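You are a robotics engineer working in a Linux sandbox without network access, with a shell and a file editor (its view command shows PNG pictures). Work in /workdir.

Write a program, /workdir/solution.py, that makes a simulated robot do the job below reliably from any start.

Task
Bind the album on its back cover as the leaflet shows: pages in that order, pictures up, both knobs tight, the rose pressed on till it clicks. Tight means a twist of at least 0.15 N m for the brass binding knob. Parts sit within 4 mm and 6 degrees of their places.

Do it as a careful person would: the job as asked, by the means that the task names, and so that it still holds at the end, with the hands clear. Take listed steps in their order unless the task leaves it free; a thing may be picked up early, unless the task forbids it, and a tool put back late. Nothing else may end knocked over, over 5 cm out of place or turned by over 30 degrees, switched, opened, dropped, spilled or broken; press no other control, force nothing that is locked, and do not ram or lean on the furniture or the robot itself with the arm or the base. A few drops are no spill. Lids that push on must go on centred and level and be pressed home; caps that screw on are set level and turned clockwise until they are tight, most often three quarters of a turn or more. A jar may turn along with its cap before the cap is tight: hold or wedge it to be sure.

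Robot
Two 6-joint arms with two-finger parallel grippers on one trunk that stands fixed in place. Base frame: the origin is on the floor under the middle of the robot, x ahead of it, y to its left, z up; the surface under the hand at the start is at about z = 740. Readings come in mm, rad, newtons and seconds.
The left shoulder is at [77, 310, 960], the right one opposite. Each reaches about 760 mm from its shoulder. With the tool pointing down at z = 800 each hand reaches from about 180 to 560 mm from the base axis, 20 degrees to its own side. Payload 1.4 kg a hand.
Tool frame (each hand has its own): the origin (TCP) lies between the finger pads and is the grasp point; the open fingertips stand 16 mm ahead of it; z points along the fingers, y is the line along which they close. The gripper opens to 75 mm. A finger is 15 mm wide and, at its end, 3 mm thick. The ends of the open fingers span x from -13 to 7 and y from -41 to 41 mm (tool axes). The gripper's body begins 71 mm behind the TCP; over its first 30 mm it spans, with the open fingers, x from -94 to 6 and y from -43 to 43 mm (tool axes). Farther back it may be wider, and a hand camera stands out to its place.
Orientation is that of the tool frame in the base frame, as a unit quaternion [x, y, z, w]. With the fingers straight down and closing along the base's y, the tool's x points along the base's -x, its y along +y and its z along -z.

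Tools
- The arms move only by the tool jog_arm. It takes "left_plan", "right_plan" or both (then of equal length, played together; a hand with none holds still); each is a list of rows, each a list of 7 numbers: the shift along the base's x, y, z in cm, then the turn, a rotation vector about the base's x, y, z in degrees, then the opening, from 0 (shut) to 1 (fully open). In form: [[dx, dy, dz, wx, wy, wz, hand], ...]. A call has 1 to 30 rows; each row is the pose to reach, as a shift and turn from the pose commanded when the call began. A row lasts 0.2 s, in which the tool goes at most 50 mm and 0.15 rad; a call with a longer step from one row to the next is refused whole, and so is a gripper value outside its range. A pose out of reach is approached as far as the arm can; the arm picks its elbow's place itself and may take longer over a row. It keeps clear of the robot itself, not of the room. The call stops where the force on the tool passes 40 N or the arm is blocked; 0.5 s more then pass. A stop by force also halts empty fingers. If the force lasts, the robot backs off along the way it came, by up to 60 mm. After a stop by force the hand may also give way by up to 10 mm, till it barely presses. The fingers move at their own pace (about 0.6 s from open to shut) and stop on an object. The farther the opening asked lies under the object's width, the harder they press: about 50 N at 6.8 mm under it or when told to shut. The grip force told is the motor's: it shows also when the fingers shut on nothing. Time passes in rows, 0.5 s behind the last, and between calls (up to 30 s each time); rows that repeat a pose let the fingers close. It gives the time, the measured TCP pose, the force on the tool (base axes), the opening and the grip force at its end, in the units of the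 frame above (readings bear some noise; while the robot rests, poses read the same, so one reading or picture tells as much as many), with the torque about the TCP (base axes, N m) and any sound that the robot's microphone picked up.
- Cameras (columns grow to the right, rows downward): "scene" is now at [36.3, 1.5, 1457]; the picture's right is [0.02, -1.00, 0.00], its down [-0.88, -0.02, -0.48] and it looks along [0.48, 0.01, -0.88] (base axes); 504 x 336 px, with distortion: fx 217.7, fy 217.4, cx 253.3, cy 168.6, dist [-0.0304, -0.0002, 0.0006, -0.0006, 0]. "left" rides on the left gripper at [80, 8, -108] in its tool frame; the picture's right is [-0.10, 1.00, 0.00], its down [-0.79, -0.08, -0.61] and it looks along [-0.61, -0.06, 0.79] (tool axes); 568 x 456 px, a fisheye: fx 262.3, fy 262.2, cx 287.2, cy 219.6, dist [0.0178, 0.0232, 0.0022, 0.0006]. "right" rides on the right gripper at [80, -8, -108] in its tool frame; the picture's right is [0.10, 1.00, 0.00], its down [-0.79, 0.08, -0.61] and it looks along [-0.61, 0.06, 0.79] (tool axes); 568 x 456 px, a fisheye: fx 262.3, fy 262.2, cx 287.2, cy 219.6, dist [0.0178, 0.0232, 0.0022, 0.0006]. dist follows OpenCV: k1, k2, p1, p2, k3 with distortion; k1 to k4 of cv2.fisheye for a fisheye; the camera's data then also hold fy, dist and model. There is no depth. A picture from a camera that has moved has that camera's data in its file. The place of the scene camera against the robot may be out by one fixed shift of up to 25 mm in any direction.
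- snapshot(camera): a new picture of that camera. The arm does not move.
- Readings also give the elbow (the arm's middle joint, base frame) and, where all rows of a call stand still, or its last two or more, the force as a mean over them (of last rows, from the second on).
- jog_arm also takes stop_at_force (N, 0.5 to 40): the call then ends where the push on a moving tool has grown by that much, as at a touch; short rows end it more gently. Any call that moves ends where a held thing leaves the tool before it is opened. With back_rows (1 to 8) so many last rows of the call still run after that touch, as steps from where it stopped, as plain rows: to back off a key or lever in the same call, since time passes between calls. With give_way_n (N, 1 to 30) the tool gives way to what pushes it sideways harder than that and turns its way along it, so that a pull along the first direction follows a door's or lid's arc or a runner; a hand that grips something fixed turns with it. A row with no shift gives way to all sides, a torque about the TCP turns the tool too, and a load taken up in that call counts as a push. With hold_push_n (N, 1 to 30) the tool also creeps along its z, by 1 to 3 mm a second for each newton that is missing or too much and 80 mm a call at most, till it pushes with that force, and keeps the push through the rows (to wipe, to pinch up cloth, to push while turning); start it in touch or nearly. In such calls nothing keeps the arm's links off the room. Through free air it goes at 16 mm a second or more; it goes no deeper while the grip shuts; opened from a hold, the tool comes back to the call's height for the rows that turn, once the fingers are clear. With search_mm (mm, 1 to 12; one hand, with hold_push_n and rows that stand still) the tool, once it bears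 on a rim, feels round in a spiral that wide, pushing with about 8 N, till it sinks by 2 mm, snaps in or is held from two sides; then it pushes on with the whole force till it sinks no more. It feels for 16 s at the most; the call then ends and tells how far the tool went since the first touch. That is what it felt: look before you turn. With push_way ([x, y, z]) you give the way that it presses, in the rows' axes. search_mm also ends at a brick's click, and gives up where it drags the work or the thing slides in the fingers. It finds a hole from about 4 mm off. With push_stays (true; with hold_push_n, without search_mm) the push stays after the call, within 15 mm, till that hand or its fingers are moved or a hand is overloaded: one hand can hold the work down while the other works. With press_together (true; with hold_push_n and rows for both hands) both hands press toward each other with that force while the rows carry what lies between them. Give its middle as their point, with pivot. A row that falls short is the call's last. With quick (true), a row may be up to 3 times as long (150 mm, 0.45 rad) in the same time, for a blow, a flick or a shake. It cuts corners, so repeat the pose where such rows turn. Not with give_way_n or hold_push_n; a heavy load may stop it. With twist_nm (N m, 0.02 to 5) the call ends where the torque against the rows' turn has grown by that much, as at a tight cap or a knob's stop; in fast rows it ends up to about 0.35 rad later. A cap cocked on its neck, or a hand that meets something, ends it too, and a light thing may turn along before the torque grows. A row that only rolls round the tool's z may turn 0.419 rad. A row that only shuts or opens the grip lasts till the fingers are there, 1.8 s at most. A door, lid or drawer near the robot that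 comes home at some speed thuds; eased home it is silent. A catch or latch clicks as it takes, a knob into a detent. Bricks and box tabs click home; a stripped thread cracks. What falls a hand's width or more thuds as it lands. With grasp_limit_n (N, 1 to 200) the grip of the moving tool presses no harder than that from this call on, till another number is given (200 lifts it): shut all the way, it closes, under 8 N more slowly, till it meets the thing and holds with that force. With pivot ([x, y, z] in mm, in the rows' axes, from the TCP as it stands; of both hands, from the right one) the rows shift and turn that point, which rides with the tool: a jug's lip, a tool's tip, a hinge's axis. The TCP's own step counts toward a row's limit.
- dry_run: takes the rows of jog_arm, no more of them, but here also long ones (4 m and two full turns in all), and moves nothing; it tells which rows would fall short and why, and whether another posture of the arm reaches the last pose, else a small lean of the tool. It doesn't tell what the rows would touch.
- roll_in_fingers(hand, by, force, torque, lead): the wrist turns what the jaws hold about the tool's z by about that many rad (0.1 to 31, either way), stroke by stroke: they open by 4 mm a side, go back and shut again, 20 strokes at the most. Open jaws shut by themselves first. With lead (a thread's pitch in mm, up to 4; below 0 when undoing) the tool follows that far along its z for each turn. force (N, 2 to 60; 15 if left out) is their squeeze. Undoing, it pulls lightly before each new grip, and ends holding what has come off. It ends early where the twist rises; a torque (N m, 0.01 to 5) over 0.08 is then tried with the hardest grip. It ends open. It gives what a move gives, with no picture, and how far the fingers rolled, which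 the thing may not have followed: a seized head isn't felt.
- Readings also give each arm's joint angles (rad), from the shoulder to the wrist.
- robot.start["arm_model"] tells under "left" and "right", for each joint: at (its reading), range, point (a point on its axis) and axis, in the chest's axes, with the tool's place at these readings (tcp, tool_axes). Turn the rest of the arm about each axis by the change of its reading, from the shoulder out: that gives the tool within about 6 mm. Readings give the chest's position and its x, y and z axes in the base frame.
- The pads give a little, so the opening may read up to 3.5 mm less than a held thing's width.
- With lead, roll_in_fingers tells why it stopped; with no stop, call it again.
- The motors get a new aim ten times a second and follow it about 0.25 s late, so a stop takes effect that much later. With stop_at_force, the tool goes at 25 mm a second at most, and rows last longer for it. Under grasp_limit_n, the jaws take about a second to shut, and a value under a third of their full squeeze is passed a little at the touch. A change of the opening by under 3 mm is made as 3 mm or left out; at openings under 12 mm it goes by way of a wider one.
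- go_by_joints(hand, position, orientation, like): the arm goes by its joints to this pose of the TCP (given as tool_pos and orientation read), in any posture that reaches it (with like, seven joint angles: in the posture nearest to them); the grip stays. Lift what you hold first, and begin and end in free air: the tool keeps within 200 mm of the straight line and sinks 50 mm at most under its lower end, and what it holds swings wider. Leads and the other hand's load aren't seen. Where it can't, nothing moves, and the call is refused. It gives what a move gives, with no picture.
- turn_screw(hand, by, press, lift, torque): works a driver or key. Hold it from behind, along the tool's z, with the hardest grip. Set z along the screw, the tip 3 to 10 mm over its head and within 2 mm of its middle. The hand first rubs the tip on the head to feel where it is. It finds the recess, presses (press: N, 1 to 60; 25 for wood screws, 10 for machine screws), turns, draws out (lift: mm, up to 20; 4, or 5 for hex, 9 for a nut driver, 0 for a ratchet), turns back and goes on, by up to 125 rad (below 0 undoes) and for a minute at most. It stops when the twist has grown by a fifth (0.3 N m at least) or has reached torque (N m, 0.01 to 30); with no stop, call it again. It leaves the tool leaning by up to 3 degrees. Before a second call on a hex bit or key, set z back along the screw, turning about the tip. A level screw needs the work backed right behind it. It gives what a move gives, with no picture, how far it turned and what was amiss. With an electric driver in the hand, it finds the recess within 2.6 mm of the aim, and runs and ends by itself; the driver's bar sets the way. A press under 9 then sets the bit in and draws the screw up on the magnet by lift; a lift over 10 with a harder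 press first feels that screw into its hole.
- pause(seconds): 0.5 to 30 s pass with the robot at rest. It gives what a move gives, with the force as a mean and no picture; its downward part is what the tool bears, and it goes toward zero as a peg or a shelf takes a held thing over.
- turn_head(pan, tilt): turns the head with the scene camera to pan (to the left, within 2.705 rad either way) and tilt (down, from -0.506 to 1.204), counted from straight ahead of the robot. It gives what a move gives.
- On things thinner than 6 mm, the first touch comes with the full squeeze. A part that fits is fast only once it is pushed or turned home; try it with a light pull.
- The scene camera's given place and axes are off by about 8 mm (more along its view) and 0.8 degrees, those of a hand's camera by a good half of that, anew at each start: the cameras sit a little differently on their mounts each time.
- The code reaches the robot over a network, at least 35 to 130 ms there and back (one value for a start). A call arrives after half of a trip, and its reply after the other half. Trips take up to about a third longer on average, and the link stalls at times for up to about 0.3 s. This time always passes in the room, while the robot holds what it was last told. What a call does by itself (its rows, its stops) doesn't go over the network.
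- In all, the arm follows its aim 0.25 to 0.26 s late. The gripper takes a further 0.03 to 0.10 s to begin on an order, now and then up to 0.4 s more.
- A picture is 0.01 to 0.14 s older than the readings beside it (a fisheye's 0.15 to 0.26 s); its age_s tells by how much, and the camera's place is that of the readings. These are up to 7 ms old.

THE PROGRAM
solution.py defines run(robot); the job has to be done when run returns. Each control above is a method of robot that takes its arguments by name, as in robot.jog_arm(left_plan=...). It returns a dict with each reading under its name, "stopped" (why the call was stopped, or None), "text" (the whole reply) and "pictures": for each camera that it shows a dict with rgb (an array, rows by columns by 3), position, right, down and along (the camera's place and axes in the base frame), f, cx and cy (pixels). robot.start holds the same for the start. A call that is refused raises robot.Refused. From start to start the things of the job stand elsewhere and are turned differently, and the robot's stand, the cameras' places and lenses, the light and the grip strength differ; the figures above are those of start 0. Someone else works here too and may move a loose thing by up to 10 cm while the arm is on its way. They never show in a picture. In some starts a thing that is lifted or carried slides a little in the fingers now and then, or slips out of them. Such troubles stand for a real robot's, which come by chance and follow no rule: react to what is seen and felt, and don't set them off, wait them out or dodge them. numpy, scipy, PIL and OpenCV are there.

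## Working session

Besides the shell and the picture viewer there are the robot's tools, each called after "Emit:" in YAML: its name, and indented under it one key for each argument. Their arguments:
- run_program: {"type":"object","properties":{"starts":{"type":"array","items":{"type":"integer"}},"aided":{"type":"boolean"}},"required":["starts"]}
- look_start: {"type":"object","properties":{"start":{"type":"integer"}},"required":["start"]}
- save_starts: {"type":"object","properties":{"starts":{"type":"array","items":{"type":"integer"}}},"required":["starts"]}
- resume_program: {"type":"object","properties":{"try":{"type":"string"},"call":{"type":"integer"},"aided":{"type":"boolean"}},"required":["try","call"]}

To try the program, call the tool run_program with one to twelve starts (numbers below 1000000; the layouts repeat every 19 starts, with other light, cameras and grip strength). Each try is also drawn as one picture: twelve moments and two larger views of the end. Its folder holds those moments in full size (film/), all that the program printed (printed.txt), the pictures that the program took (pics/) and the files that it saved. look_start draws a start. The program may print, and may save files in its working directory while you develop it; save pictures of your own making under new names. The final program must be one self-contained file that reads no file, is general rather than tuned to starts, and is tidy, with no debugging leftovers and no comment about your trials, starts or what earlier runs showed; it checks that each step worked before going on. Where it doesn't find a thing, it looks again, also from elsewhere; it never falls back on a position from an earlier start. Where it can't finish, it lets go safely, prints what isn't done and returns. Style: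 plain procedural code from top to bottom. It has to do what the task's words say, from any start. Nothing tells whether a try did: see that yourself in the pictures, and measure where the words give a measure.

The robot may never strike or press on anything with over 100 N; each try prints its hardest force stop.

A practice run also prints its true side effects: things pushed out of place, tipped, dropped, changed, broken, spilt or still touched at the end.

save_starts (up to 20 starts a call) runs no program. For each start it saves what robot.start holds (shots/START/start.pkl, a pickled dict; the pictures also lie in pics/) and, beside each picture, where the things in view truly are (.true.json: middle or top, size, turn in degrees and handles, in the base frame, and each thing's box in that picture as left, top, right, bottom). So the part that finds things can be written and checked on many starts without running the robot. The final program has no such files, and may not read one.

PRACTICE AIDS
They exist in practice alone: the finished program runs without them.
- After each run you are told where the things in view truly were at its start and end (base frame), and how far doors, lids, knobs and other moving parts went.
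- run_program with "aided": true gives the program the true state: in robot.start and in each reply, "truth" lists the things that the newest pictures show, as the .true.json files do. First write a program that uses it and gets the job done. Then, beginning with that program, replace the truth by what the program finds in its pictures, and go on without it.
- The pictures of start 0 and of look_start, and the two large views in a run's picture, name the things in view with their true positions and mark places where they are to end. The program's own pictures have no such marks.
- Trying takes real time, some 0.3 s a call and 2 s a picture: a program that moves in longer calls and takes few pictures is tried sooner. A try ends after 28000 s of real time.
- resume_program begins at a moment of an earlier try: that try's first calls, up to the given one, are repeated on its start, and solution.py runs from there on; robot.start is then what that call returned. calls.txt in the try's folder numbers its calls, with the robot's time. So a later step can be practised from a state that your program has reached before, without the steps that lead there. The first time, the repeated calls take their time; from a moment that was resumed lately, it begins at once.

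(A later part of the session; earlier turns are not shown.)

```bash
cd /workdir; cat src/g_act.py
```

```text
# ---------------------------------------------------------------- taking and setting down

def give_up_on(thing):
    """A listed part isn't there: it has been moved, or it was something else."""
    remove(world["loose"], thing)
    world["lost"] = thing["kind"], middle_of(thing)
    world["mirages"].append(middle_of(thing))
    raise Setback(f"the {thing['kind']} isn't where it was")


def rose_has_slid(pic, T):
    """Whether the held rose has left the pose T, by a shift or by a turn between the pads."""
    middle, axis = middle_of(dict(kind="rose", pose=T)), T[:3, 2]
    axes = [Rotation.from_rotvec(turn * pic["tool"][:3, 1]).apply(axis) for turn in (0, -0.7, 0.7)]
    fits = [measure_rose([pic], dict(kind="rose", pose=axis_pose(middle, axis, "rose")), 6) for axis in axes]
    trace("held rose", gap(fits[0][0], T)[:3], [round(float(f[1]), 2) for f in fits], level=2)
    return length(gap(fits[0][0], T)[:3]) > 4.5 or max(share for _, share in fits) > fits[0][1] + 0.12


def look_at_load(robot, arm, strict=True):
    """Look, and measure how the held part sits in the fingers. A round part that has slid has to be gripped anew."""
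    pic, thing = look(robot, arm), arm["load"]
    kind = thing["kind"]
    T = expected = pic["tool"] @ thing["in_hand"]
    if kind == "rose":
        require(not (strict and rose_has_slid(pic, T)), "the rose slid in the fingers")
    else:
        doubt = [3, 3, 1, 3, 3, 3] if is_page(kind) else [2, 2, 0.1, 0.5, 0.5, 0.01]
        T, share = fit_near([pic], T, kind, doubt)
        slid = length(apply(T, holes_of(kind)) - apply(expected, holes_of(kind))).max()
        trace("load", kind, gap(inverse(pic["tool"]) @ T, thing["in_hand"]) * D6, share, slid, pic["located"], level=2 if slid > 1.5 or share < 0.5 else 3)
        require(not strict or share > 0.35 and (is_page(kind) or slid < 2), f"the {kind} slid in the fingers")
        if is_page(kind) and share > 0.35 and slid > 2:
            thing["in_hand"] = inverse(pic["tool"]) @ T
    thing.update(pose=T, seen_in_hand=inverse(pic["tool"]) @ T)
    return pic


def go_over(robot, thing, plan, target):
    """Bring the open hand over a part and measure the part. Returns the plan for it as it really lies."""
    kind = thing["kind"]
    for _ in range(3):
        arm, key = plan["arm"], plan["key"]
        thing["failed"] = thing.get("failed", []) + [key]
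        tool = grip_frame(thing) @ plan["grip"]
        require(travel(robot, arm, nudge(tool, 40 * UP), open_width(kind, plan["grip"])), f"the way to the {kind} is blocked")
        if not measure_loose([look(robot, arm)], thing, 4):
            give_up_on(thing)
        thing["failed"].pop()
        plan = plan_move(thing, target, key)
        require(plan, f"no hand can take the {kind}")
        if plan["key"] == key:
            return plan
    raise Setback(f"no steady grip found for the {kind}")


def take(robot, thing, plan):
    """Sink the open fingers round a part, shut them and lift it."""
    kind, arm = thing["kind"], plan["arm"]
    thing["failed"].append(plan["key"])
    come_down(robot, arm, reach_for(arm, nudge(grip_frame(thing) @ plan["grip"], 6 * UP - LAG)), [0, 0, 16])
    pic = look(robot, arm)
    require(measure_loose([pic], thing, 2) or kind == "rose", f"the {kind} has moved")
    tool = grip_frame(thing) @ plan["grip"]
    miss = gap(nudge(tool, 6 * UP), pic["tool"])
    trace("grip miss", miss * D6, arm["force"], level=2)
    slide(robot, arm, miss - np.r_[6 * UP, 0, 0, 0])
    set_fingers(robot, arm, 0)
    pic = look(robot, arm)
    trace("shut", gap(pic["tool"], tool) * D6, arm["force"], arm["width"], level=2)
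    require(abs(arm["width"] - grip_width(kind, plan["grip"]) + 1.5) < 4, f"the fingers missed the {kind}")
    T = thing["pose"]
    if not is_page(kind):
        T = nudge(T, -pic["tool"][:3, 1] * [1, 1, 0] * apply(inverse(pic["tool"]), middle_of(thing))[1])
    if kind != "rose":
        T = fit_pose([pic], T, kind, [2, 2, 0.02, 0.02, 0.02, 3 if is_page(kind) else 0.02], (5, 3, 2, 2))[0]
    thing.update(in_hand=inverse(pic["tool"]) @ T, lean=inverse(grip_frame(thing)) @ thing["pose"], width=arm["width"],
                 plan=plan, failed=[], on_post=False)
    arm["load"], world["clicked"] = thing, False
    remove(world["loose"], thing)
    slide(robot, arm, 20 * UP)
    look_at_load(robot, arm)


def let_go(robot, arm):
    thing, arm["load"] = arm["load"], None
    set_fingers(robot, arm, open_width(thing["kind"], thing["plan"]["grip"]))
    slide(robot, arm, 45 * UP)


def put_down(robot, arm, spot):
    """Set the held part on the bare board. One that leans in the fingers rights itself there."""
    thing = arm["load"]
    rise = PARTS[thing["kind"]].get("radius", 0) * np.sin(np.radians(tilt_of(thing["lean"])))
    touching = nudge(spot @ thing["lean"], rise * UP)
    travel(robot, arm, nudge(touching @ inverse(thing["in_hand"]), 25 * UP))
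    look_at_load(robot, arm, False)
    require(length(thing["pose"][:2, 3] - spot[:2, 3]) < 25, "the way to the free spot is blocked")
    come_down(robot, arm, reach_for(arm, nudge(touching @ inverse(thing["in_hand"]), -LAG)), [0, 0, 16])
    let_go(robot, arm)
    thing["pose"] = spot if is_page(thing["kind"]) else pose(spot[:3, 3])
    world["loose"].append(thing)


# ---------------------------------------------------------------- threading parts on

def line_up(robot, arm, goal):
    """Bring the held part down to the pose goal, till its holes are in their places."""
    thing = arm["load"]
    holes = holes_of(thing["kind"])
    require(travel(robot, arm, nudge(goal @ inverse(thing["in_hand"]), 18 * UP)), "the way to the album is blocked")
    look_at_load(robot, arm)
    command = reach_for(arm, nudge(goal @ inverse(thing["seen_in_hand"]), -LAG))
    for count in range(8):
        come_down(robot, arm, command, apply(thing["in_hand"], holes.mean(0)))
        pic = look_at_load(robot, arm)
        miss = apply(goal, holes) - apply(thing["pose"], holes)
        trace("miss", miss.ravel(), tilt_of(thing["pose"]), arm["force"], level=2)
        if length(miss[:, :2]).max() < 0.8 + 0.1 * count and miss[:, 2].max() < 2.5 and tilt_of(thing["pose"]) < 1.5:
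            break
        command = nudge(command, gap(goal @ inverse(thing["seen_in_hand"]), pic["tool"]) / (1.2 + count / 2))


def sink_to(robot, arm, commands):
    """Play these commands and look. Returns how many of its ledges the held part is past."""
    send(robot, arm, fill_rows(arm["command"], commands))
    look_at_load(robot, arm)
    kind = arm["load"]["kind"]
    height = apply(arm["load"]["pose"], holes_of(kind))[:, 2].max() - BOARD_Z
    return sum(height < top - sink for top, _, sink in PARTS[kind]["ledges"])


def ease_on(robot, arm, goal):
    """Ease the held part past its ledges. Where it catches, lift it and try where the posts now seem to be."""
    thing = arm["load"]
    kind = thing["kind"]
    holes, ledges = holes_of(kind), PARTS[kind]["ledges"]
    line_up(robot, arm, nudge(goal, UP * (BOARD_Z + ledges[0][0] + 3 - goal[2, 3])))
    middle = apply(goal, holes).mean(0)
    offsets = plane_points([-5, -5], [5.1, 5.1], 0, 0.2)[..., :2]
    belief = np.exp(-0.5 * (length(offsets) / (1.5 if kind == "rose" else 0.7)) ** 2)
    command = nudge(arm["command"], UP * (BOARD_Z - apply(thing["pose"], holes)[:, 2].mean()))
    stage, caught, gain, last = 0, False, 0.7, np.zeros(3)
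    for _ in range(25):
        top, _, sink = ledges[stage]
        rows = [nudge(command, UP * (top + rise)) for rise in (8.5, 8.5, 2, -3 - sink, -6 - sink)]
        passed = sink_to(robot, arm, rows[:4] if caught else rows[3:4])
        miss = (apply(thing["pose"], holes).mean(0) - middle)[:2]
        turn = np.radians(wrap(yaw_of(goal) - yaw_of(thing["pose"]))) * UP * is_page(kind)
        trace("peck", stage, apply(thing["pose"], holes)[:, 2].max() - BOARD_Z, miss, np.degrees(turn[2]), tilt_of(thing["pose"]), arm["force"], level=2)
        if passed <= stage and arm["force"][2] < 2:
            passed = sink_to(robot, arm, rows[4:])
            trace("deeper", apply(thing["pose"], holes)[:, 2].max() - BOARD_Z, (apply(thing["pose"], holes).mean(0) - middle)[:2], arm["force"], level=2)
        if passed == len(ledges):
            return
        stage, caught = passed, passed <= stage
        for k, (_, play, _) in enumerate(ledges[:passed + caught]):
            belief = belief * (0.5 + 0.45 * np.tanh((length(offsets - miss) - play) / 0.4) * (1 if k == passed else -1))
        if caught:
            aim = offsets[np.unravel_index(blur(belief, 2).argmax(), belief.shape)]
            shift = np.r_[aim - miss, 0] + np.cross(turn, command[:3, 3] - middle)
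            gain = max(0.35, 0.65 * gain) if shift @ last < 0 else min(0.7, 1.3 * gain)
            command, last = nudge(command, gain * np.r_[shift, turn]), shift
    raise Setback(f"the {kind} doesn't go on")


def set_on_album(robot, arm, goal):
    """Thread the held part on, let go and see that it is there. A knob gets its first turn, the rose its press."""
    thing = arm["load"]
    kind = thing["kind"]
    ease_on(robot, arm, goal)
    if kind == "knob":
        goal = nudge(goal, THREAD_START * UP)
        commands = [pressing(arm, T, 3) for T in turned(arm, goal[:3, 3], np.linspace(0, FIRST_TURN, 13))]
        send(robot, arm, fill_rows(arm["command"], commands + turned(arm, goal[:3, 3], [FIRST_TURN])))
        thing.update(turn=0.0, near_seat=False, idle=[])
    else:
        slide(robot, arm, UP * (goal[2, 3] + 0.8 - thing["pose"][2, 3]))
    if kind == "rose":
        press_home(robot, arm)
    let_go(robot, arm)
    pic = look(robot, arm)
    if kind != "rose" and not is_at([pic], kind, goal):
        world["lost"] = kind, goal[:3, 3]
        raise Setback(f"the {kind} isn't in its place")
    thing.update(pose=goal, fast=kind != "knob")
    world["placed"].append(thing)
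    measure_album([pic])


# ---------------------------------------------------------------- fastening

def turned(arm, axis, angles):
    """The present command, turned clockwise by these angles about the upright line through the true point axis."""
    pivot = axis + arm["read"][:3, 3] - true_tool(arm)[:3, 3]
    return [pose(pivot, -angle) @ pose(-pivot) @ arm["command"] for angle in angles]


def twist_at(arm, axis):
    """The torque against a clockwise turn about the upright line through axis."""
    return arm["moment"][2] + np.cross(true_tool(arm)[:3, 3] - axis, arm["force"])[2] / 1000


def grip_in_place(robot, arm, knob, grip, depth):
    """Centre the open fingers on a knob that sits on its post, no more than depth too low, and shut them.

    Returns how far off they were at first.
    """
    misses = []
    for count in range(6):
        pic = look(robot, arm)
        T, share = fit_pose([pic], knob["pose"], "knob", FLAT_DOUBT, (4, 3, 2, 2))
        knob["pose"] = T if share > 0.6 else knob["pose"]
        miss = gap(knob["pose"] @ grip, pic["tool"])
        misses.append(miss[:3])
        trace("regrip", miss * D6, arm["force"], level=2)
        slack = 0.15 * count
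        if abs(miss[:3] @ pic["tool"][:3, 1]) < 1.5 + 2 * slack and length(miss[:2]) < 2.5 + 2 * slack and -1.3 - slack < miss[2] < depth + slack:
            break
        slide(robot, arm, 0.7 * miss)
    set_fingers(robot, arm, 0)
    return misses[0]


def holds(arm, kind):
    return abs(arm["width"] - 2 * PARTS[kind]["radius"] + 1) < 2


def open_in_place(robot, arm, opening):
    """Take all strain off the arm, then open the fingers."""
    send(robot, arm, fill_rows(arm["command"], [arm["read"]]))
    set_fingers(robot, arm, opening)


def orbit(arm, knob, grip, first, last, step):
    """Commands that carry the hand round the knob's axis, from one turn to another."""
    turns = np.linspace(first, last, int(abs(last - first) / step) + 2)
    commands = [command_for(arm, knob["pose"] @ pose([0, 0, 0], turn) @ grip) for turn in turns]
    return [T for T in commands if T is not None]


def stroke(robot, arm, knob, grip, first, last):
    """Turn the gripped knob clockwise: briskly while it runs free, in small steps once the twist rises. Returns the turn reached."""
    axis, middle, turn = knob["pose"][:3, 3], (first + last) / 2, first
    feeling = 4 * knob["near_seat"]
    while turn > last + 4 and holds(arm, "knob") and length(arm["force"][:2]) < 7:
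        far = knob["turn"] + first - turn < 360 * (THREAD_START - 1.5)
        if feeling:
            whole = send(robot, arm, turned(arm, axis, [2.5] * 2))
            twist = twist_at(arm, axis) - np.clip(np.median(knob["idle"] or [0.08]), 0, 0.15)
            feeling = 4 if twist > 0.07 else feeling - 1
            knob["fast"] = twist > TIGHT and not far and length(arm["force"][:2]) < 7
            trace("feel", first - turn, twist, arm["force"], arm["width"], level=2)
            ended = twist > TIGHT or not whole
        else:
            commands = [pressing(arm, T, 2) for T in orbit(arm, knob, grip, turn, last, 8 if far else 5)]
            whole = send(robot, arm, fill_rows(arm["command"], commands), twist_nm=0.22 if far else 0.12)
            feeling = 4 * ("torque" in arm["stopped"])
            knob["idle"] += [twist_at(arm, axis)] * whole
            ended = not feeling
        turn = middle + wrap(yaw_of(true_tool(arm) @ inverse(grip)) - yaw_of(knob["pose"]) - middle)
        if ended:
            break
    knob["near_seat"] = feeling > 0
    return turn


def screw_home(robot, knob):
    """Turn a knob clockwise, stroke by stroke, till it is tight."""
    arm, grip, first, last = plan_strokes(knob)
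    grip = nudge(grip, 0.5 * UP)
    opening, start = open_width("knob", grip), pose([0, 0, 0], first) @ grip
    trace("strokes", arm["hand"], first, last, np.degrees(np.arcsin(-grip[2, 0])))
    require(travel(robot, arm, nudge(knob["pose"] @ start, 30 * UP), opening), "the way to the knob is blocked")
    if not is_at([look(robot, arm)], "knob", knob["pose"]):
        if knob["turn"] < 180:
            remove(world["placed"], knob)
            world["lost"] = "knob", middle_of(knob)
        raise Setback("the knob isn't to be seen on its post")
    send(robot, arm, fill_rows(arm["command"], [reach_for(arm, nudge(knob["pose"] @ start, -LAG))], 10))
    trim, vain = np.zeros(3), 0
    for count in range(60):
        height = max(THREAD_START - knob["turn"] / 360, 0)
        trim += grip_in_place(robot, arm, knob, start, 1.3 + min(height, 1.5)) * 0.6 * (count > 0)
        turn = stroke(robot, arm, knob, grip, first, last)
        knob["pose"] = nudge(knob["pose"], -UP * min(height, (first - turn) / 360))
        knob["turn"] += first - turn
        trace("stroke", knob["turn"], twist_at(arm, knob["pose"][:3, 3]), arm["force"], arm["width"], trim, level=2)
        open_in_place(robot, arm, opening)
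        vain = vain + 1 if first - turn < 20 else 0
        if knob["fast"] or vain == 3 or knob["turn"] > 360 * (THREAD_START + 3):
            break
        back = orbit(arm, knob, grip, turn, first, 7.5)
        send(robot, arm, fill_rows(arm["command"], [nudge(T, trim * k / len(back)) for k, T in enumerate(back, 1)]))
    slide(robot, arm, 45 * UP)
    require(knob["fast"], "the knob doesn't get tight")


def press_home(robot, arm):
    """Press the held rose straight down, harder and harder, till one step after its click."""
    rest = arm["command"]
    for force in range(5, 40, 5):
        clicked = world["clicked"]
        whole = send(robot, arm, fill_rows(arm["command"], [pressing(arm, rest, force)] * 3, 10))
        trace("press", force, arm["force"], world["clicked"], level=2)
        if clicked or not whole:
            break
    send(robot, arm, fill_rows(arm["command"], [rest] * 2, 10))
    require(world["clicked"], "the rose doesn't click")
```

```bash
cd /workdir; cat src/f_plan.py src/z_main.py src/dev.py
```

```text
# ---------------------------------------------------------------- choosing a grip

def make_grips(kind):
    """Tool poses in the part's frame, by turn about its axis and by style (pitch and height)."""
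    part = PARTS[kind]
    spot = np.r_[PLAQUE_AT if is_page(kind) else [0, 0], part["grip_z"]]
    styles = []
    for pitch, lift in GRIP_STYLES:
        touch = np.clip(0.4 + pitch / 10, -2.6, 4.0)
        rise = ((6.9 if pitch > 0 else -6.1) - touch) * np.sin(np.radians(pitch))
        styles.append(hand_pose(UP * (rise + lift), 0, pitch) @ pose([-touch, 0, -16]))
    return np.array([pose(spot, turn) @ styles for turn in range(0, 360, 90 if is_page(kind) else 15)])


def grip_width(kind, grip):
    if is_page(kind):
        return 2 * np.abs(grip[..., :2, 1]) @ PLAQUE_HALF
    return np.full(grip.shape[:-2], 2 * PARTS[kind]["radius"])


def open_width(kind, grip):
    return np.minimum(grip_width(kind, grip) + PARTS[kind]["room"], OPENING)


def beyond_leaflet(points):
    """How far points lie behind the nearest place where the leaflet can stand: leaning back from the board's rear edge."""
    return points[..., 0] - world["board"][0] - BOARD_HALF[0] - LEAFLET_SLOPE * (points[..., 2] - TABLE_Z)


def pose_costs(arm, tools, openings, blocks):
    """How awkward each tool pose is, for the joints and for the things around; infinite where it is impossible."""
    typical = np.r_[arm["signs"][0] * np.radians(bearing_to(arm, tools[0, :3, 3])), 0.75, 1.0, 1.0, np.pi / 2, 0]
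    T = kinematics(arm, typical)[0]
    commands = nudge(T, -reading_error(arm, typical)) @ inverse(T) @ tools
    raised = commands.copy()
    raised[:, 2, 3] += np.maximum(TRAVEL_Z - tools[:, 2, 3], 0)
    q = np.array([solve_joints(arm, commands), solve_joints(arm, raised)])
    to_limit = np.minimum(q - arm["limits"][:, 0], arm["limits"][:, 1] - q).min((0, 2))
    elbow = q[..., 2].min(0)
    costs = np.full(len(tools), np.inf)
    able = (to_limit > 0.08) & (elbow > 0.55)
    tools, to_limit, elbow = tools[able], to_limit[able], elbow[able]
    fingers = FINGER_POINTS + np.sign(FINGER_POINTS) * [0, 0.5, 0] * openings[able, None, None]
    fingers, bulk = (points @ tools[:, :3, :3].transpose(0, 2, 1) + tools[:, None, :3, 3] for points in (fingers, BULK_POINTS))
    hand = np.concatenate([fingers, bulk], 1)
    room = clearance(fingers, blocks).min(1, initial=99)
    over_ground = (hand[..., 2] - np.where(off_board(hand) < 2, BOARD_Z, TABLE_Z)).min(1, initial=99)
    fine = (room > 1) & (over_ground > 0.8) & (clearance(bulk, blocks, 15).min(1, initial=99) > 6)
    fine &= (bulk[..., 2].min(1, initial=999) > BOARD_Z + 15) & (hand[..., 0].min(1, initial=999) > NEAREST_X)
    pitch = np.degrees(np.arcsin(-tools[:, 2, 0]))
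    cost = ((pitch - 5) / 22) ** 2 + (pitch < 0) + 25 * tools[:, 2, 1] ** 2
    cost += 8 * np.maximum(1 - elbow, 0) ** 2 + 10 * np.maximum(0.4 - to_limit, 0) ** 2 + np.maximum(9 - room, 0) ** 2 / 12
    cost += np.maximum(beyond_leaflet(hand).max(1, initial=-99) + 10, 0) / 8
    cost += np.maximum(hand[..., 1].max(1, initial=0) - world["board"][1] - BOARD_HALF[1] - 70, 0) / 8
    costs[able] = np.where(fine, cost, np.inf)
    return costs


def grip_costs(kind, T, blocks):
    """The cost of each grip on a part at T, by hand, turn and style."""
    grips = PARTS[kind]["grips"]
    near = [b for b in blocks if length(b[0][:2, 3] - T[:2, 3]) < length(b[1]) + b[2] + 200]
    tools, openings = (T @ grips).reshape(-1, 4, 4), open_width(kind, grips).ravel()
    costs = np.array([pose_costs(arm, tools, openings, near) for arm in arms.values()]).reshape(2, *grips.shape[:2])
    return costs + 0.03 * grip_width(kind, grips) * is_page(kind) + 0.7 * GRIP_STYLES[:, 1]


def best_pair(kind, takes, gives, goal):
    """The grip that best serves both to take a part and to set it at goal. A round part may arrive turned."""
    total = takes + (gives if is_page(kind) else gives.min(1, keepdims=True))
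    hand, turn, style = key = np.unravel_index(total.argmin(), total.shape)
    if not is_page(kind):
        goal = goal @ pose([0, 0, 0], 15.0 * (gives[hand, :, style].argmin() - turn))
    return dict(cost=total[key], key=key, arm=list(arms.values())[hand], grip=PARTS[kind]["grips"][turn, style], goal=goal)


def free_spots(thing, blocks):
    """Poses on the bare board where a part can be set down."""
    kind = thing["kind"]
    places = plane_points(world["board"] - BOARD_HALF + 30, world["board"] + BOARD_HALF, BOARD_Z, 12).reshape(-1, 3)
    handy = (world["jig"] - [80, 0] + thing["pose"][:2, 3]) / 2
    places = places[np.argsort(length(places[:, :2] - handy))]
    if is_page(kind):
        half = PARTS[kind]["half"]
        cover, margin, yaws = plane_points(-half, half + 1, 0, half / [4, 6]).reshape(-1, 3), 8, range(0, 360, 15)
    else:
        cover, margin, yaws = np.zeros((1, 3)), PARTS[kind]["radius"] + 25, [0]
    places = places[clearance(places, blocks) > margin + np.abs(cover).max(0)[0]]
    spots = []
    for yaw in yaws:
        points = places[:, None] + apply(pose([0, 0, 0], yaw), cover)
        free = places[(clearance(points, blocks).min(1) > margin) & (off_board(points).max(1) < 5 - margin)]
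        for _ in range(6 if is_page(kind) else 40):
            if len(free):
                spots.append(pose(free[0], yaw))
                free = free[length(free - free[0]) > 35]
    return spots


def grip_frame(thing):
    """The frame that grips are laid out in. A leaning round part is gripped as if it stood straighter."""
    T, part = thing["pose"], PARTS[thing["kind"]]
    if is_page(thing["kind"]) or tilt_of(T) < 5:
        return T
    back = np.cross(T[:3, 2], UP)
    back *= np.radians(min(tilt_of(T), part["rights_from"])) / length(back)
    return nudge(T @ pose(UP * part["height"] / 2), np.r_[0, 0, 0, back]) @ pose(-UP * part["height"] / 2)


def blocks_around(thing):
    return album_blocks() + [block for other in world["loose"] if other is not thing for block in blocks_of(other)]


def plan_move(thing, target, liked=None):
    """How to take a part and where to bring it: to its target, or first to a spot where it can be gripped anew."""
    kind, T, blocks = thing["kind"], grip_frame(thing), blocks_around(thing)
    takes = grip_costs(kind, T, blocks)
    takes[:, np.abs((T @ PARTS[kind]["grips"])[:, 0, :3, 1] @ thing["pose"][:3, 2]) > 0.1] = np.inf
    if liked is not None:
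        takes[liked] -= 1.5
    for hand, turn, _ in thing.get("failed", ()):
        takes[hand, turn] += 5
    gives = grip_costs(kind, nudge(target, 5 * UP), album_blocks())
    if kind == "knob":
        gives = np.max([np.roll(gives, steps, 1) for steps in range(FIRST_TURN // 15 + 1)], 0)
    best = dict(best_pair(kind, takes, gives, target), relay=False)
    if T is not thing["pose"]:
        best["cost"] = np.inf
    if best["cost"] > takes.min() + RELAY_COST + 3:
        for spot in free_spots(thing, blocks):
            there = grip_costs(kind, spot, blocks)
            plan = dict(best_pair(kind, takes, there, spot), relay=True)
            onward = best_pair(kind, there, gives, target)["cost"]
            plan["cost"] += RELAY_COST + min(onward, 40 + length(spot[:2, 3] - target[:2, 3]) / 10)
            best = min(best, plan, key=lambda option: option["cost"])
    return best if np.isfinite(best["cost"]) else None


def plan_aside(thing):
    """The best free spot to set a part down with the grip that holds it."""
    kind, blocks = thing["kind"], blocks_around(thing)
    takes = np.full((2, *PARTS[kind]["grips"].shape[:2]), np.inf)
    takes[thing["plan"]["key"]] = 0
    plans = [best_pair(kind, takes, grip_costs(kind, spot, blocks), spot) for spot in free_spots(thing, blocks)]
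    return min(plans, key=lambda plan: plan["cost"])


def plan_strokes(thing):
    """The hand and the grip that can turn a placed knob farthest in one stroke, and the turns that the stroke runs between."""
    others = album_blocks()[:3] + [block for other in world["placed"] if other is not thing for block in blocks_of(other)]
    costs = grip_costs("knob", thing["pose"], others)
    best = -np.inf, None
    for hand, style, turn in np.argwhere(np.isfinite(costs).transpose(0, 2, 1) & (GRIP_STYLES[:, 1:] == 0)):
        worst = np.maximum.accumulate(np.roll(costs[hand, :, style], -turn))
        merit = np.sqrt(np.arange(len(worst))) * 4 - worst
        if merit.max() > best[0] and merit.argmax() > 1:
            arm, grip = list(arms.values())[hand], PARTS["knob"]["grips"][0, style]
            best = merit.max(), (arm, grip, 15.0 * (turn + merit.argmax()), 15.0 * turn)
    require(best[1], "no hand can turn the knob")
    return best[1]


def look_around(robot, place):
    """Pictures of a place from up to three sides."""
    pics = []
    eyes = np.array([[0, 90], [0, -90], [90, 0], [-90, 0], [-90, 70], [-90, -70], [-170, 0], [-150, 90], [-150, -90]])
    turns = np.array([hand_pose([0, 0, 0], yaw, pitch) for yaw in range(-180, 180, 15) for pitch in (0, 15, 30)])
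    for eye in np.c_[eyes + place[:2], np.full(len(eyes), BOARD_Z + 205)]:
        options = []
        for arm in arms.values():
            tools = turns.copy()
            tools[:, :3, 3] = eye - tools[:, :3, :3] @ arm["mount"][:3, 3]
            sight = (place - eye) / length(place - eye) @ (tools[:, :3, :3] @ arm["mount"][:3, :3])
            costs = pose_costs(arm, tools, np.zeros(len(tools)), []) + 2 * arm["parked"]
            costs[(sight[:, 2] < 0.74) | (sight[:, 1] > -0.12) | (sight[:, 1] < -0.6)] = np.inf
            options.append((costs.min(), arm, tools[costs.argmin()]))
        cost, arm, tool = min(options, key=lambda option: option[0])
        if cost < 12 and travel(robot, arm, tool, 0):
            pics.append(look(robot, arm))
        if len(pics) == 3:
            break
    return pics


# ---------------------------------------------------------------- the job

def steps():
    """The leaflet's steps: each part, and its place on the back cover."""
    z = COVER_SLAB
    for page in ("red page", "teal page", "yellow page"):
        yield page, [0, 0, z]
        z += PARTS[page]["slab"]
        for hole in HOLES:
            yield "ring", [*hole, z]
        z += PARTS["ring"]["height"]
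    yield "front cover", [0, 0, z]
    for hole in HOLES:
        yield "knob", [*hole, z + PARTS["front cover"]["slab"]]
    yield "rose", [*PLAQUE_AT, z + PARTS["front cover"]["plaque"]]


def goal_of(kind, place):
    """A step's pose. The rose goes by the front cover, which has some play on the posts."""
    T = world["album"] @ pose(place)
    if kind == "rose":
        cover = next(thing for thing in world["placed"] if thing["kind"] == "front cover")
        T[:2, 3] = apply(cover["pose"], [*PLAQUE_AT, PARTS["front cover"]["plaque"]])[:2]
    return T


def check_album(robot):
    """Measure the album anew, and its front cover once that is on."""
    pics = look_around(robot, world["album"][:3, 3] + 25 * UP)
    measure_album(pics)
    for cover in (thing for thing in world["placed"] if thing["kind"] == "front cover"):
        T, share = fit_near(pics, cover["pose"], "front cover", [2, 2, 0.5, 0.2, 0.2, 2])
        trace("cover", gap(T, cover["pose"]) * D6, share)
        if share > 0.55:
            cover["pose"] = T


def free_hands(robot):
    """After a setback: set aside what a hand still holds, open the fingers and draw them up."""
    for arm in arms.values():
        if arm["load"] and arm["load"]["kind"] == "rose" and world["clicked"]:
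            world["lost"], arm["load"] = ("rose", middle_of(arm["load"])), None
        if arm["load"]:
            put_down(robot, arm, plan_aside(arm["load"])["goal"])
        elif true_tool(arm)[2, 3] < TRAVEL_Z:
            set_fingers(robot, arm, max(arm["opening"], arm["width"] + 12))
            slide(robot, arm, 45 * UP)


def find_in_place(pics, kind, goal):
    """List the missing part if the pictures show it in its place, or caught on its way there. Returns whether they do."""
    if kind == "rose":
        rose = dict(kind=kind, pose=goal, fast=True)
        found = measure_loose(pics, rose, 14)
        if found:
            world["placed" if world["clicked"] and length(gap(rose["pose"], goal)[:2]) < 4 else "loose"].append(rose)
        return found
    heights = [goal[2, 3] + THREAD_START * (kind == "knob")] + [BOARD_Z + z for z, _, _ in PARTS[kind]["ledges"][1:]]
    for z in heights:
        thing = dict(kind=kind, pose=nudge(goal, UP * (z - goal[2, 3])), turn=0.0, near_seat=False, idle=[])
        if is_at(pics, kind, thing["pose"]):
            thing.update(fast=kind != "knob", on_post=True)
            world["placed" if z == heights[0] else "loose"].append(thing)
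            return True
    return False


def find_lost(robot, goal):
    """Look for the part that is missing: in its place, on a post, or around where it was last."""
    kind, place = world["lost"]
    pics = look_around(robot, np.r_[place[:2], min(place[2], goal[2, 3])])
    del world["lost"]
    if not pics or length(place[:2] - goal[:2, 3]) < 80 and find_in_place(pics, kind, goal):
        return
    notice_parts(pics, place[:2], np.array([200, 200]))
    for thing in world["loose"]:
        if thing["kind"] == kind != "rose" and length(middle_of(thing)[:2] - place[:2]) < 120:
            measure_loose(pics, thing, 6)


def survey_all(robot):
    world["mirages"].clear()
    pics = [pic for arm in arms.values() for pic in survey(robot, arm)]
    notice_parts(pics + look_around(robot, world["album"][:3, 3]), world["board"], np.array([280, 560]))


def bring(robot, kind, goal):
    """Take the handiest part of a kind, one that lies on something first, and bring it a move nearer to its place."""
    things = [thing for thing in world["loose"] if thing["kind"] == kind]
    if not things:
        survey_all(robot)
        things = [thing for thing in world["loose"] if thing["kind"] == kind]
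    require(things, f"no {kind} is to be seen")
    if kind == "rose" and not measure_loose(look_around(robot, middle_of(things[0])), things[0], 12):
        give_up_on(things[0])
    options = [(plan, thing) for thing in things if (plan := plan_move(thing, goal))]
    if not options:
        world["loose"] = [thing for thing in world["loose"] if thing["kind"] != kind]
        raise Setback(f"no hand can take the {kind}")
    plan, thing = min(options, key=lambda option: option[0]["cost"] - 100 * (middle_of(option[1])[2] > BOARD_Z + 6.5 and kind == "ring"))
    trace("STEP", kind, plan["arm"]["hand"], GRIP_STYLES[plan["key"][2]], plan["cost"], plan["relay"], thing["pose"][:3, 3])
    plan = go_over(robot, thing, plan, goal)
    take(robot, thing, plan)
    if plan["relay"]:
        put_down(robot, plan["arm"], plan["goal"])
    else:
        set_on_album(robot, plan["arm"], plan["goal"])


def do_step(robot, index, kind, place):
    """Work at one step till its part is on and fast. Returns whether it is."""
    unsure = kind == "rose"
    for _ in range(14):
        try:
            if unsure:
                free_hands(robot)
                check_album(robot)
                unsure = False
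            if "lost" in world:
                find_lost(robot, goal_of(kind, place))
            if len(world["placed"]) == index:
                bring(robot, kind, goal_of(kind, place))
            if len(world["placed"]) > index:
                if not world["placed"][index]["fast"]:
                    screw_home(robot, world["placed"][index])
                return True
        except (Setback, robot.Refused) as trouble:
            print(f"Step {index + 1}: {trouble}.")
            trace("SETBACK", trouble)
            unsure = True
    return False


def get_ready(robot):
    """Find the board, calibrate both arms on it and list the parts."""
    for arm in arms.values():
        park(robot, arm)
    require("board" in world or find_back_cover(robot), "the back cover isn't to be seen")
    pics = []
    for arm in arms.values():
        views = calibrate(robot, arm) or calibrate(robot, arm)
        require(views, f"the {arm['hand']} camera can't be located on the board")
        world.setdefault("album", pose([*world["jig"], BOARD_Z]))
        pics += views + survey(robot, arm)
    measure_album([pic for pic in pics if pic["located"]])
    notice_parts(pics, world["board"], np.array([280, 560]))
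    trace([t["kind"] for t in world["loose"]])


def bind_album(robot):
    """Returns the kinds of the parts that aren't on and fast."""
    todo = list(steps())
    for index, (kind, place) in enumerate(todo):
        if kind == "rose":
            for again in (index - 2, index - 1):
                world["placed"][again].update(fast=False, near_seat=True)
                if not do_step(robot, again, *todo[again]):
                    return ["knob", "rose"]
        if not do_step(robot, index, kind, place):
            return [kind for kind, _ in todo[index:]]
    return []


def run(robot):
    for kind in PARTS:
        PARTS[kind]["grips"] = make_grips(kind)
    missing = [kind for kind, _ in steps()]
    for hand in SIDE:
        set_up_arm(robot.start, hand)
    for _ in range(2):
        try:
            get_ready(robot)
        except (Setback, robot.Refused) as trouble:
            print(f"Getting ready: {trouble}.")
        else:
            missing = bind_album(robot)
            break
    for _ in range(3):
        try:
            if missing:
                free_hands(robot)
            for arm in arms.values():
                park(robot, arm)
            break
        except (Setback, robot.Refused) as trouble:
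            print(f"Clearing the hands: {trouble}.")
    print("Not done: " + ", ".join(missing) + "." if missing else "The album is bound, both knobs are tight and the rose has clicked.")
# ---- development only
import pickle, time
np.set_printoptions(precision=2, suppress=True, linewidth=220)
LOG = []
LAST = {}
VERBOSE = 0
TRACE = []
def trace(*a, level=1):
    a = ['[%d %.0fs]' % (len(LOG), LAST.get('t', 0)), *[round(float(x), 2) if isinstance(x, (float, np.floating)) else x for x in a]]
    TRACE.append(' '.join(map(str, a)))
    if level <= VERBOSE: print(*a, flush=True)
class Logged:
    def __init__(self, robot):
        self.r = robot; self.start = robot.start; self.Refused = robot.Refused; LAST.update(robot.start)
    def __getattr__(self, name):
        def call(**k):
            try: r = getattr(self.r, name)(**k)
            except self.r.Refused as e:
                LOG.append((name, k, 'refused ' + str(e))); trace('REFUSED', name, e); raise
            LOG.append((name, k, r)); LAST.update(r)
            if r.get('stopped'): trace('STOPPED', r['stopped'][:90], level=0 if 'left the' in r['stopped'] else 1)
            for ln in r['text'].split('\n'):
                if name != 'dry_run' and any(w in ln for w in ('out of reach', 'sound', 'heard', 'micro')): trace('TEXT', ln[:200])
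            return r
        return call
def truth(name):
    return [t for t in LAST.get('truth', []) if name in t['name']]
_run = run
def run(robot):
    t0 = time.process_time()
    try: _run(Logged(robot))
    finally:
        trace('cpu', time.process_time() - t0)
        if not getattr(robot, 'is_replay', False) is True: 
            pickle.dump((robot.start, LOG), open('log.pkl', 'wb')); open('trace.txt', 'w').write('\n'.join(TRACE) + '\n')
def resume(robot, name):
    a, w = pickle.load(open(f'/workdir/dev/state_{name}.pkl', 'rb')); arms.update(a); world.update(w)
    for kind in PARTS: PARTS[kind]["grips"] = make_grips(kind)
    note_readings(robot.start)
D6 = np.array([1, 1, 1, 57.3, 57.3, 57.3])
def tk(name, near):
    ts = truth(name)
    if not ts: return None
    t = min(ts, key=lambda t: length(np.array(t['centre']) - near))
    return np.array(t['centre']), t['yaw'], t['tilt']
```

```bash
cd /workdir; for r in 43 45 39 40 41 42; do python3 dev/summ.py 031_start$r 2>&1 | cut -c1-140; done; cat dev/calls.py dev/pic.py dev/ed.py
```

```text
== 031_start43
  33 red page    r p15. c3.48 miss4 peck2 m0.95 m0.97 at0.95
  60 ring        l p5. c0.53 miss0 peck0 m0.98 OOR m1.0 <69:the fingers missed the ring>
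  79 ring        l p5. c0.53 miss3 peck2 m0.98 m0.95 at0.85
 105 ring        l p5. c0.53 miss0 peck0 m0.95 m0.03 <109:the ring has moved>
 119 ring        l p5. c0.53 miss1 peck2 m1.0 m1.0 at0.85
 141 teal page   l p5. c3.0 miss2 peck2 m0.94 m0.96 at0.96
 164 ring        l p5. c0.52 miss2 peck4 m0.95 m0.93 at0.8
 191 ring        l p5. c0.57 miss2 peck2 m0.97 m0.97 at0.83
 216 yellow page l p5. c3.0 miss2 peck2 m0.92 m0.96 at0.96
 239 ring        l p10. c0.65 miss0 peck0 m0.0 <241:the ring isn't where it was> m0.98
 257 ring        l p5. c0.53 miss2 peck2 m1.0 m1.0 at0.85
 280 ring        r p25. c2.22 miss2 peck2 m0.98 m0.88 at0.9
 304 front cover l p5. c3.01 miss1 peck2 m0.97 m0.97 at0.93
 326 knob        l p20. c2.6 miss4 peck25 m1.0 m0.94 <399:the knob doesn't go on> STOP@403 STOP@405
 415 knob        l p5. c0.19 miss0 peck0 m0.21 <417:the knob isn't where it was>
 433 knob        l p25. c7.84 RELAY miss0 peck0 m0.98 m1.0
 448 knob        l p5. c0.19 miss0 peck0 m0.38 <450:the knob isn't where it was> m0.96
 467 knob        l p5. c0.19 miss3 peck1 m1.0 m0.92 at0.1 <490:the knob isn't in its place> at0.06
 506 knob        l p5. c0.19 miss0 peck0 STOP@507 <507:the way to the knob is blocked>
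 517 knob        l p5. c0.19 miss0 peck0 m0.0 <519:the knob isn't where it was> m0.22
 535 knob        l p5. c0.19 miss0 peck0 m0.4 <537:the knob isn't where it was> m0.17
 553 knob        l p5. c3.75 miss0 peck0 m0.06 <555:the knob isn't where it was> at0.15
 569 knob        l p5. c0.19 miss0 peck0 m0.15 <571:the knob isn't where it was>
 587 knob        l p5. c3.76 miss0 peck0 m0.0 <589:the knob isn't where it was> at0.19
 603 knob        l p5. c0.19 miss0 peck0 m0.02 <606:the knob isn't where it was>
 623 knob        l p5. c3.76 miss0 peck0 m0.0 <625:the knob isn't where it was> at0.12
 665 knob        l p5. c3.74 miss0 peck0 m0.27 <667:the knob isn't where it was>
== 031_start45
  33 red page    r p15. c13.01 RELAY miss6 peck3 m0.94 m0.9 m0.85 at0.92
  70 ring        l p5. c0.53 miss2 peck4 m1.0 m0.98 at0.87
 100 ring        l p5. c0.53 miss3 peck2 m1.0 m0.98 at0.85
 125 teal page   l p5. c3.0 miss3 peck2 m0.93 m0.93 at0.95
 150 ring        l p5. c0.53 miss2 peck2 m1.0 m0.98 at0.77
 173 ring        l p5. c0.53 miss2 peck2 m0.97 m1.0 at0.85
 196 yellow page l p5. c3.0 miss3 peck2 m0.91 m0.95 at0.95
 221 ring        l p5. c0.52 miss3 peck2 m0.98 m0.97 at0.82
 246 ring        l p10. c1.73 miss5 peck2 m0.93 m0.87 at0.77
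 275 front cover l p5. c3.0 miss1 peck2 m0.96 m0.98 at0.96
 296 knob        l p5. c0.22 miss3 peck1 m1.0 m0.94 at0.83 at0.96
 402 knob        l p25. c11.52 RELAY miss0 peck0 m0.92 m0.98 m0.73
 419 knob        l p5. c0.19 miss2 peck1 m0.98 m1.0 at0.9 at0.94 at0.94 at0.94
== 031_start39
  35 red page    r p10. c3.1 miss2 peck2 m0.93 m0.96 at0.95
  58 ring        l p5. c0.53 miss4 peck3 m0.97 m0.98 at0.88
  88 ring        l p5. c0.53 miss0 peck0 m1.0 m0.13 <93:the ring has moved>
 104 ring        l p5. c0.53 miss0 peck0 m0.0 <107:the ring isn't where it was> m0.91
 124 ring        l p5. c0.53 miss4 peck2 m1.0 m0.97 at0.87
 151 teal page   l p15. c3.47 miss2 peck2 m0.84 m0.89 at0.89
 174 ring        l p10. c0.65 miss5 peck6 m1.0 m0.98 at0.88
 213 ring        l p0. c0.74 miss2 peck3 m0.95 m0.98 at0.92
 238 yellow page l p15. c3.45 miss2 peck2 m0.89 m0.9 at0.93
 262 ring        l p5. c0.78 miss4 peck2 m0.97 m1.0 at0.93
 290 ring        r p20. c2.08 miss4 peck4 m0.95 m0.95 at0.9
 322 front cover r p5. c4.05 miss0 peck0 m0.32 <325:the front cover isn't where it was> m0.98
 345 front cover r p5. c3.9 miss1 peck2 m0.98 m0.98 at0.93
 367 knob        l p10. c0.29 miss3 peck1 m1.0 m1.0 at0.96 at0.98
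 506 knob        l p15. c0.83 miss2 peck1 m1.0 m0.98 at0.94 at0.98 at0.94 at0.92 m1.25
 661 rose        r p5. c0.0 miss1 peck1 m1.29 m1.28
== 031_start40
  33 red page    r p15. c3.84 miss4 peck2 m0.95 m0.98 slid3.06/0.98@42 at0.92
  60 ring        l p20. c1.47 miss2 peck3 m0.98 m0.98 at0.8
  87 ring        l p5. c0.53 miss1 peck5 m1.0 m0.98 at0.9
 114 teal page   l p25. c4.73 miss2 peck3 m0.92 m0.94 at0.94
 145 ring        l p20. c1.46 miss2 peck3 m1.0 m1.0 at0.82
 172 ring        l p5. c0.53 miss2 peck2 m0.97 m1.0 at0.9
 195 yellow page l p25. c4.73 miss3 peck2 m0.97 m0.98 at0.95
 220 ring        l p25. c2.23 miss3 peck4 m0.98 m0.88 at0.9
 278 ring        r p20. c1.99 miss0 peck0 m0.97 m0.93 slid2.89/0.72@287 <287:the ring slid in the fingers> slid2.98/0.77@289
 304 ring        r p20. c2.0 miss2 peck3 m0.95 m1.0 at0.97
 329 front cover r p15. c3.79 miss3 peck2 m0.96 m0.97 at0.95
 356 knob        l p20. c1.19 miss2 peck1 m0.98 m0.94 at1.0 at0.9 <566:the knob doesn't get tight> at0.98 <594:the knob doesn't get tight> a
 640 knob        l p25. c2.66 miss3 peck1 m1.0 m0.94 at0.96 at0.96 at1.0 at0.98
== 031_start41
  33 red page    r p15. c3.79 miss2 peck2 m0.94 m0.99 at0.95
  58 ring        l p20. c1.47 miss3 peck3 m0.98 m0.88 at0.8
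  86 ring        l p5. c0.53 miss2 peck2 m0.95 m0.95 at0.82
 109 teal page   l p25. c4.74 miss2 peck3 m0.88 m0.9 at0.9
 136 ring        l p15. c1.43 miss2 peck6 m1.0 m1.0 at0.8
 169 ring        r p20. c1.76 miss3 peck2 m0.95 m1.0 at0.85
 195 yellow page l p25. c4.72 miss3 peck2 m0.89 m0.96 at0.94
 223 ring        l p20. c3.01 miss1 peck2 m0.97 m0.73 at0.82
 244 ring        r p30. c3.74 miss3 peck2 m1.0 m0.87 at0.88
 270 front cover r p15. c3.83 miss3 peck3 m0.98 m0.97 at0.96
 297 knob        l p20. c1.14 miss3 peck1 m1.0 m1.0 at0.85 at0.94
 471 knob        l p20. c1.13 miss0 peck0 m1.0 m0.98 <481:the knob slipped out of the fingers> m0.99
 503 knob        l p15. c0.52 miss3 peck1 m1.0 m1.0 at0.88 at0.96 at0.96 at0.96 m1.22
 685 rose        r p15. c0.67 miss5 peck1 m1.24 m1.03
== 031_start42
  33 red page    r p15. c3.71 miss3 peck2 m0.84 m0.91 at0.94
  60 ring        l p20. c1.49 miss3 peck4 m1.0 m0.87 at0.78
  91 ring        l p5. c0.58 miss2 peck5 m0.97 m0.95 at0.9
 120 teal page   l p25. c4.81 miss4 peck2 m0.89 m0.94 at0.94
 151 ring        l p20. c1.48 miss3 peck4 m1.0 m0.93 at0.8
 180 ring        l p5. c0.58 miss3 peck2 m0.97 m0.95 at0.95
 205 yellow page l p30. c20.76 RELAY miss0 peck0 m0.97 m0.98 m0.96
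 221 yellow page l p25. c4.85 miss2 peck2 m0.87 m0.97 at0.98
 245 ring        r p30. c3.77 miss1 peck0 m0.98 m0.75 slid1.63/0.58@259 slid2.27/0.51@261 <261:the ring slid in the fingers>
 278 ring        l p20. c1.49 miss2 peck3 m0.98 m0.87 at0.85
 304 ring        r p20. c3.01 miss2 peck2 m0.9 m0.88 at0.85
 328 front cover r p15. c3.68 miss3 peck2 m0.93 m0.91 STOP@334 at0.89
 357 knob        l p20. c1.32 miss2 peck1 m0.98 m0.96 at0.9 at0.94
 561 knob        l p20. c1.13 miss3 peck1 m1.0 m0.94 at0.92 at0.96 at1.0 at0.96
"""python3 dev/calls.py RUN a b [names…]: readings and truth per call"""
import sys,pickle,numpy as np
np.set_printoptions(precision=1,suppress=True,linewidth=220)
st,log=pickle.load(open(f'/workdir/runs/{sys.argv[1]}/log.pkl','rb'))
names=sys.argv[4:]
for i in range(int(sys.argv[2])-1,min(int(sys.argv[3]),len(log))):
    n,k,r=log[i]
    if isinstance(r,str): print(i+1,r[:100]); continue
    if n=='jog_arm':
        h='left' if 'left_plan' in k else 'right'; rows=k[h+'_plan']
        print(i+1,h[0],len(rows),'rows to',np.array(rows[-1][:6])*[10,10,10,1,1,1],'op %.0f'%(rows[-1][6]*75),'| at',np.array(r[h+'_tool_pos']),'w',r[h+'_gripper_width'],r[h+'_gripper_force'],'F',np.array(r[h+'_force']),'Mz',r[h+'_moment'][2],(r['stopped'] or '')[:60],r.get('heard',''),'OOR'*('out of reach' in r['text']))
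    elif names:
        print(i+1,'  ',[(t['name'].split()[0],[round(x) for x in t['centre']],round(t['yaw']),t['tilt']) for t in r.get('truth',[]) if any(w in t['name'] for w in names)])
"""python3 dev/pic.py RUN cols scale [crop=l,t,r,b] call…  -> /tmp/s.png (pictures by log index)"""
import sys,pickle,numpy as np,cv2
from PIL import Image
st,log=pickle.load(open(f'/workdir/runs/{sys.argv[1]}/log.pkl','rb'))
cols,scale=int(sys.argv[2]),float(sys.argv[3]); a=sys.argv[4:]; crop=None
if a[0].startswith('crop='): crop=[int(x) for x in a.pop(0)[5:].split(',')]
ims=[]
for c in a:
    n,k,r=log[int(c)-1]
    im=r['pictures'][k['camera']]['rgb']
    if crop: im=im[crop[1]:crop[3],crop[0]:crop[2]]
    im=cv2.resize(np.ascontiguousarray(im),None,fx=scale,fy=scale,interpolation=cv2.INTER_CUBIC)
    cv2.putText(im,c,(4,16),0,0.5,(255,255,0),1); ims.append(im)
while len(ims)%cols: ims.append(0*ims[0])
Image.fromarray(np.vstack([np.hstack(ims[i:i+cols]) for i in range(0,len(ims),cols)])).save('/tmp/s.png')
A,B,C,D,E,F,G,Z=['/workdir/src/%s.py'%n for n in 'a_head b_arm c_cam d_setup e_parts f_plan g_act z_main'.split()]
def sub(path, old, new):
    s=open(path).read(); assert s.count(old)==1,(path,old[:70],s.count(old)); open(path,'w').write(s.replace(old,new))
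def between(path, first, last, new):
    s=open(path).read(); a=s.index(first); b=s.index(last,a) if last else len(s); open(path,'w').write(s[:a]+new+s[b:])
```

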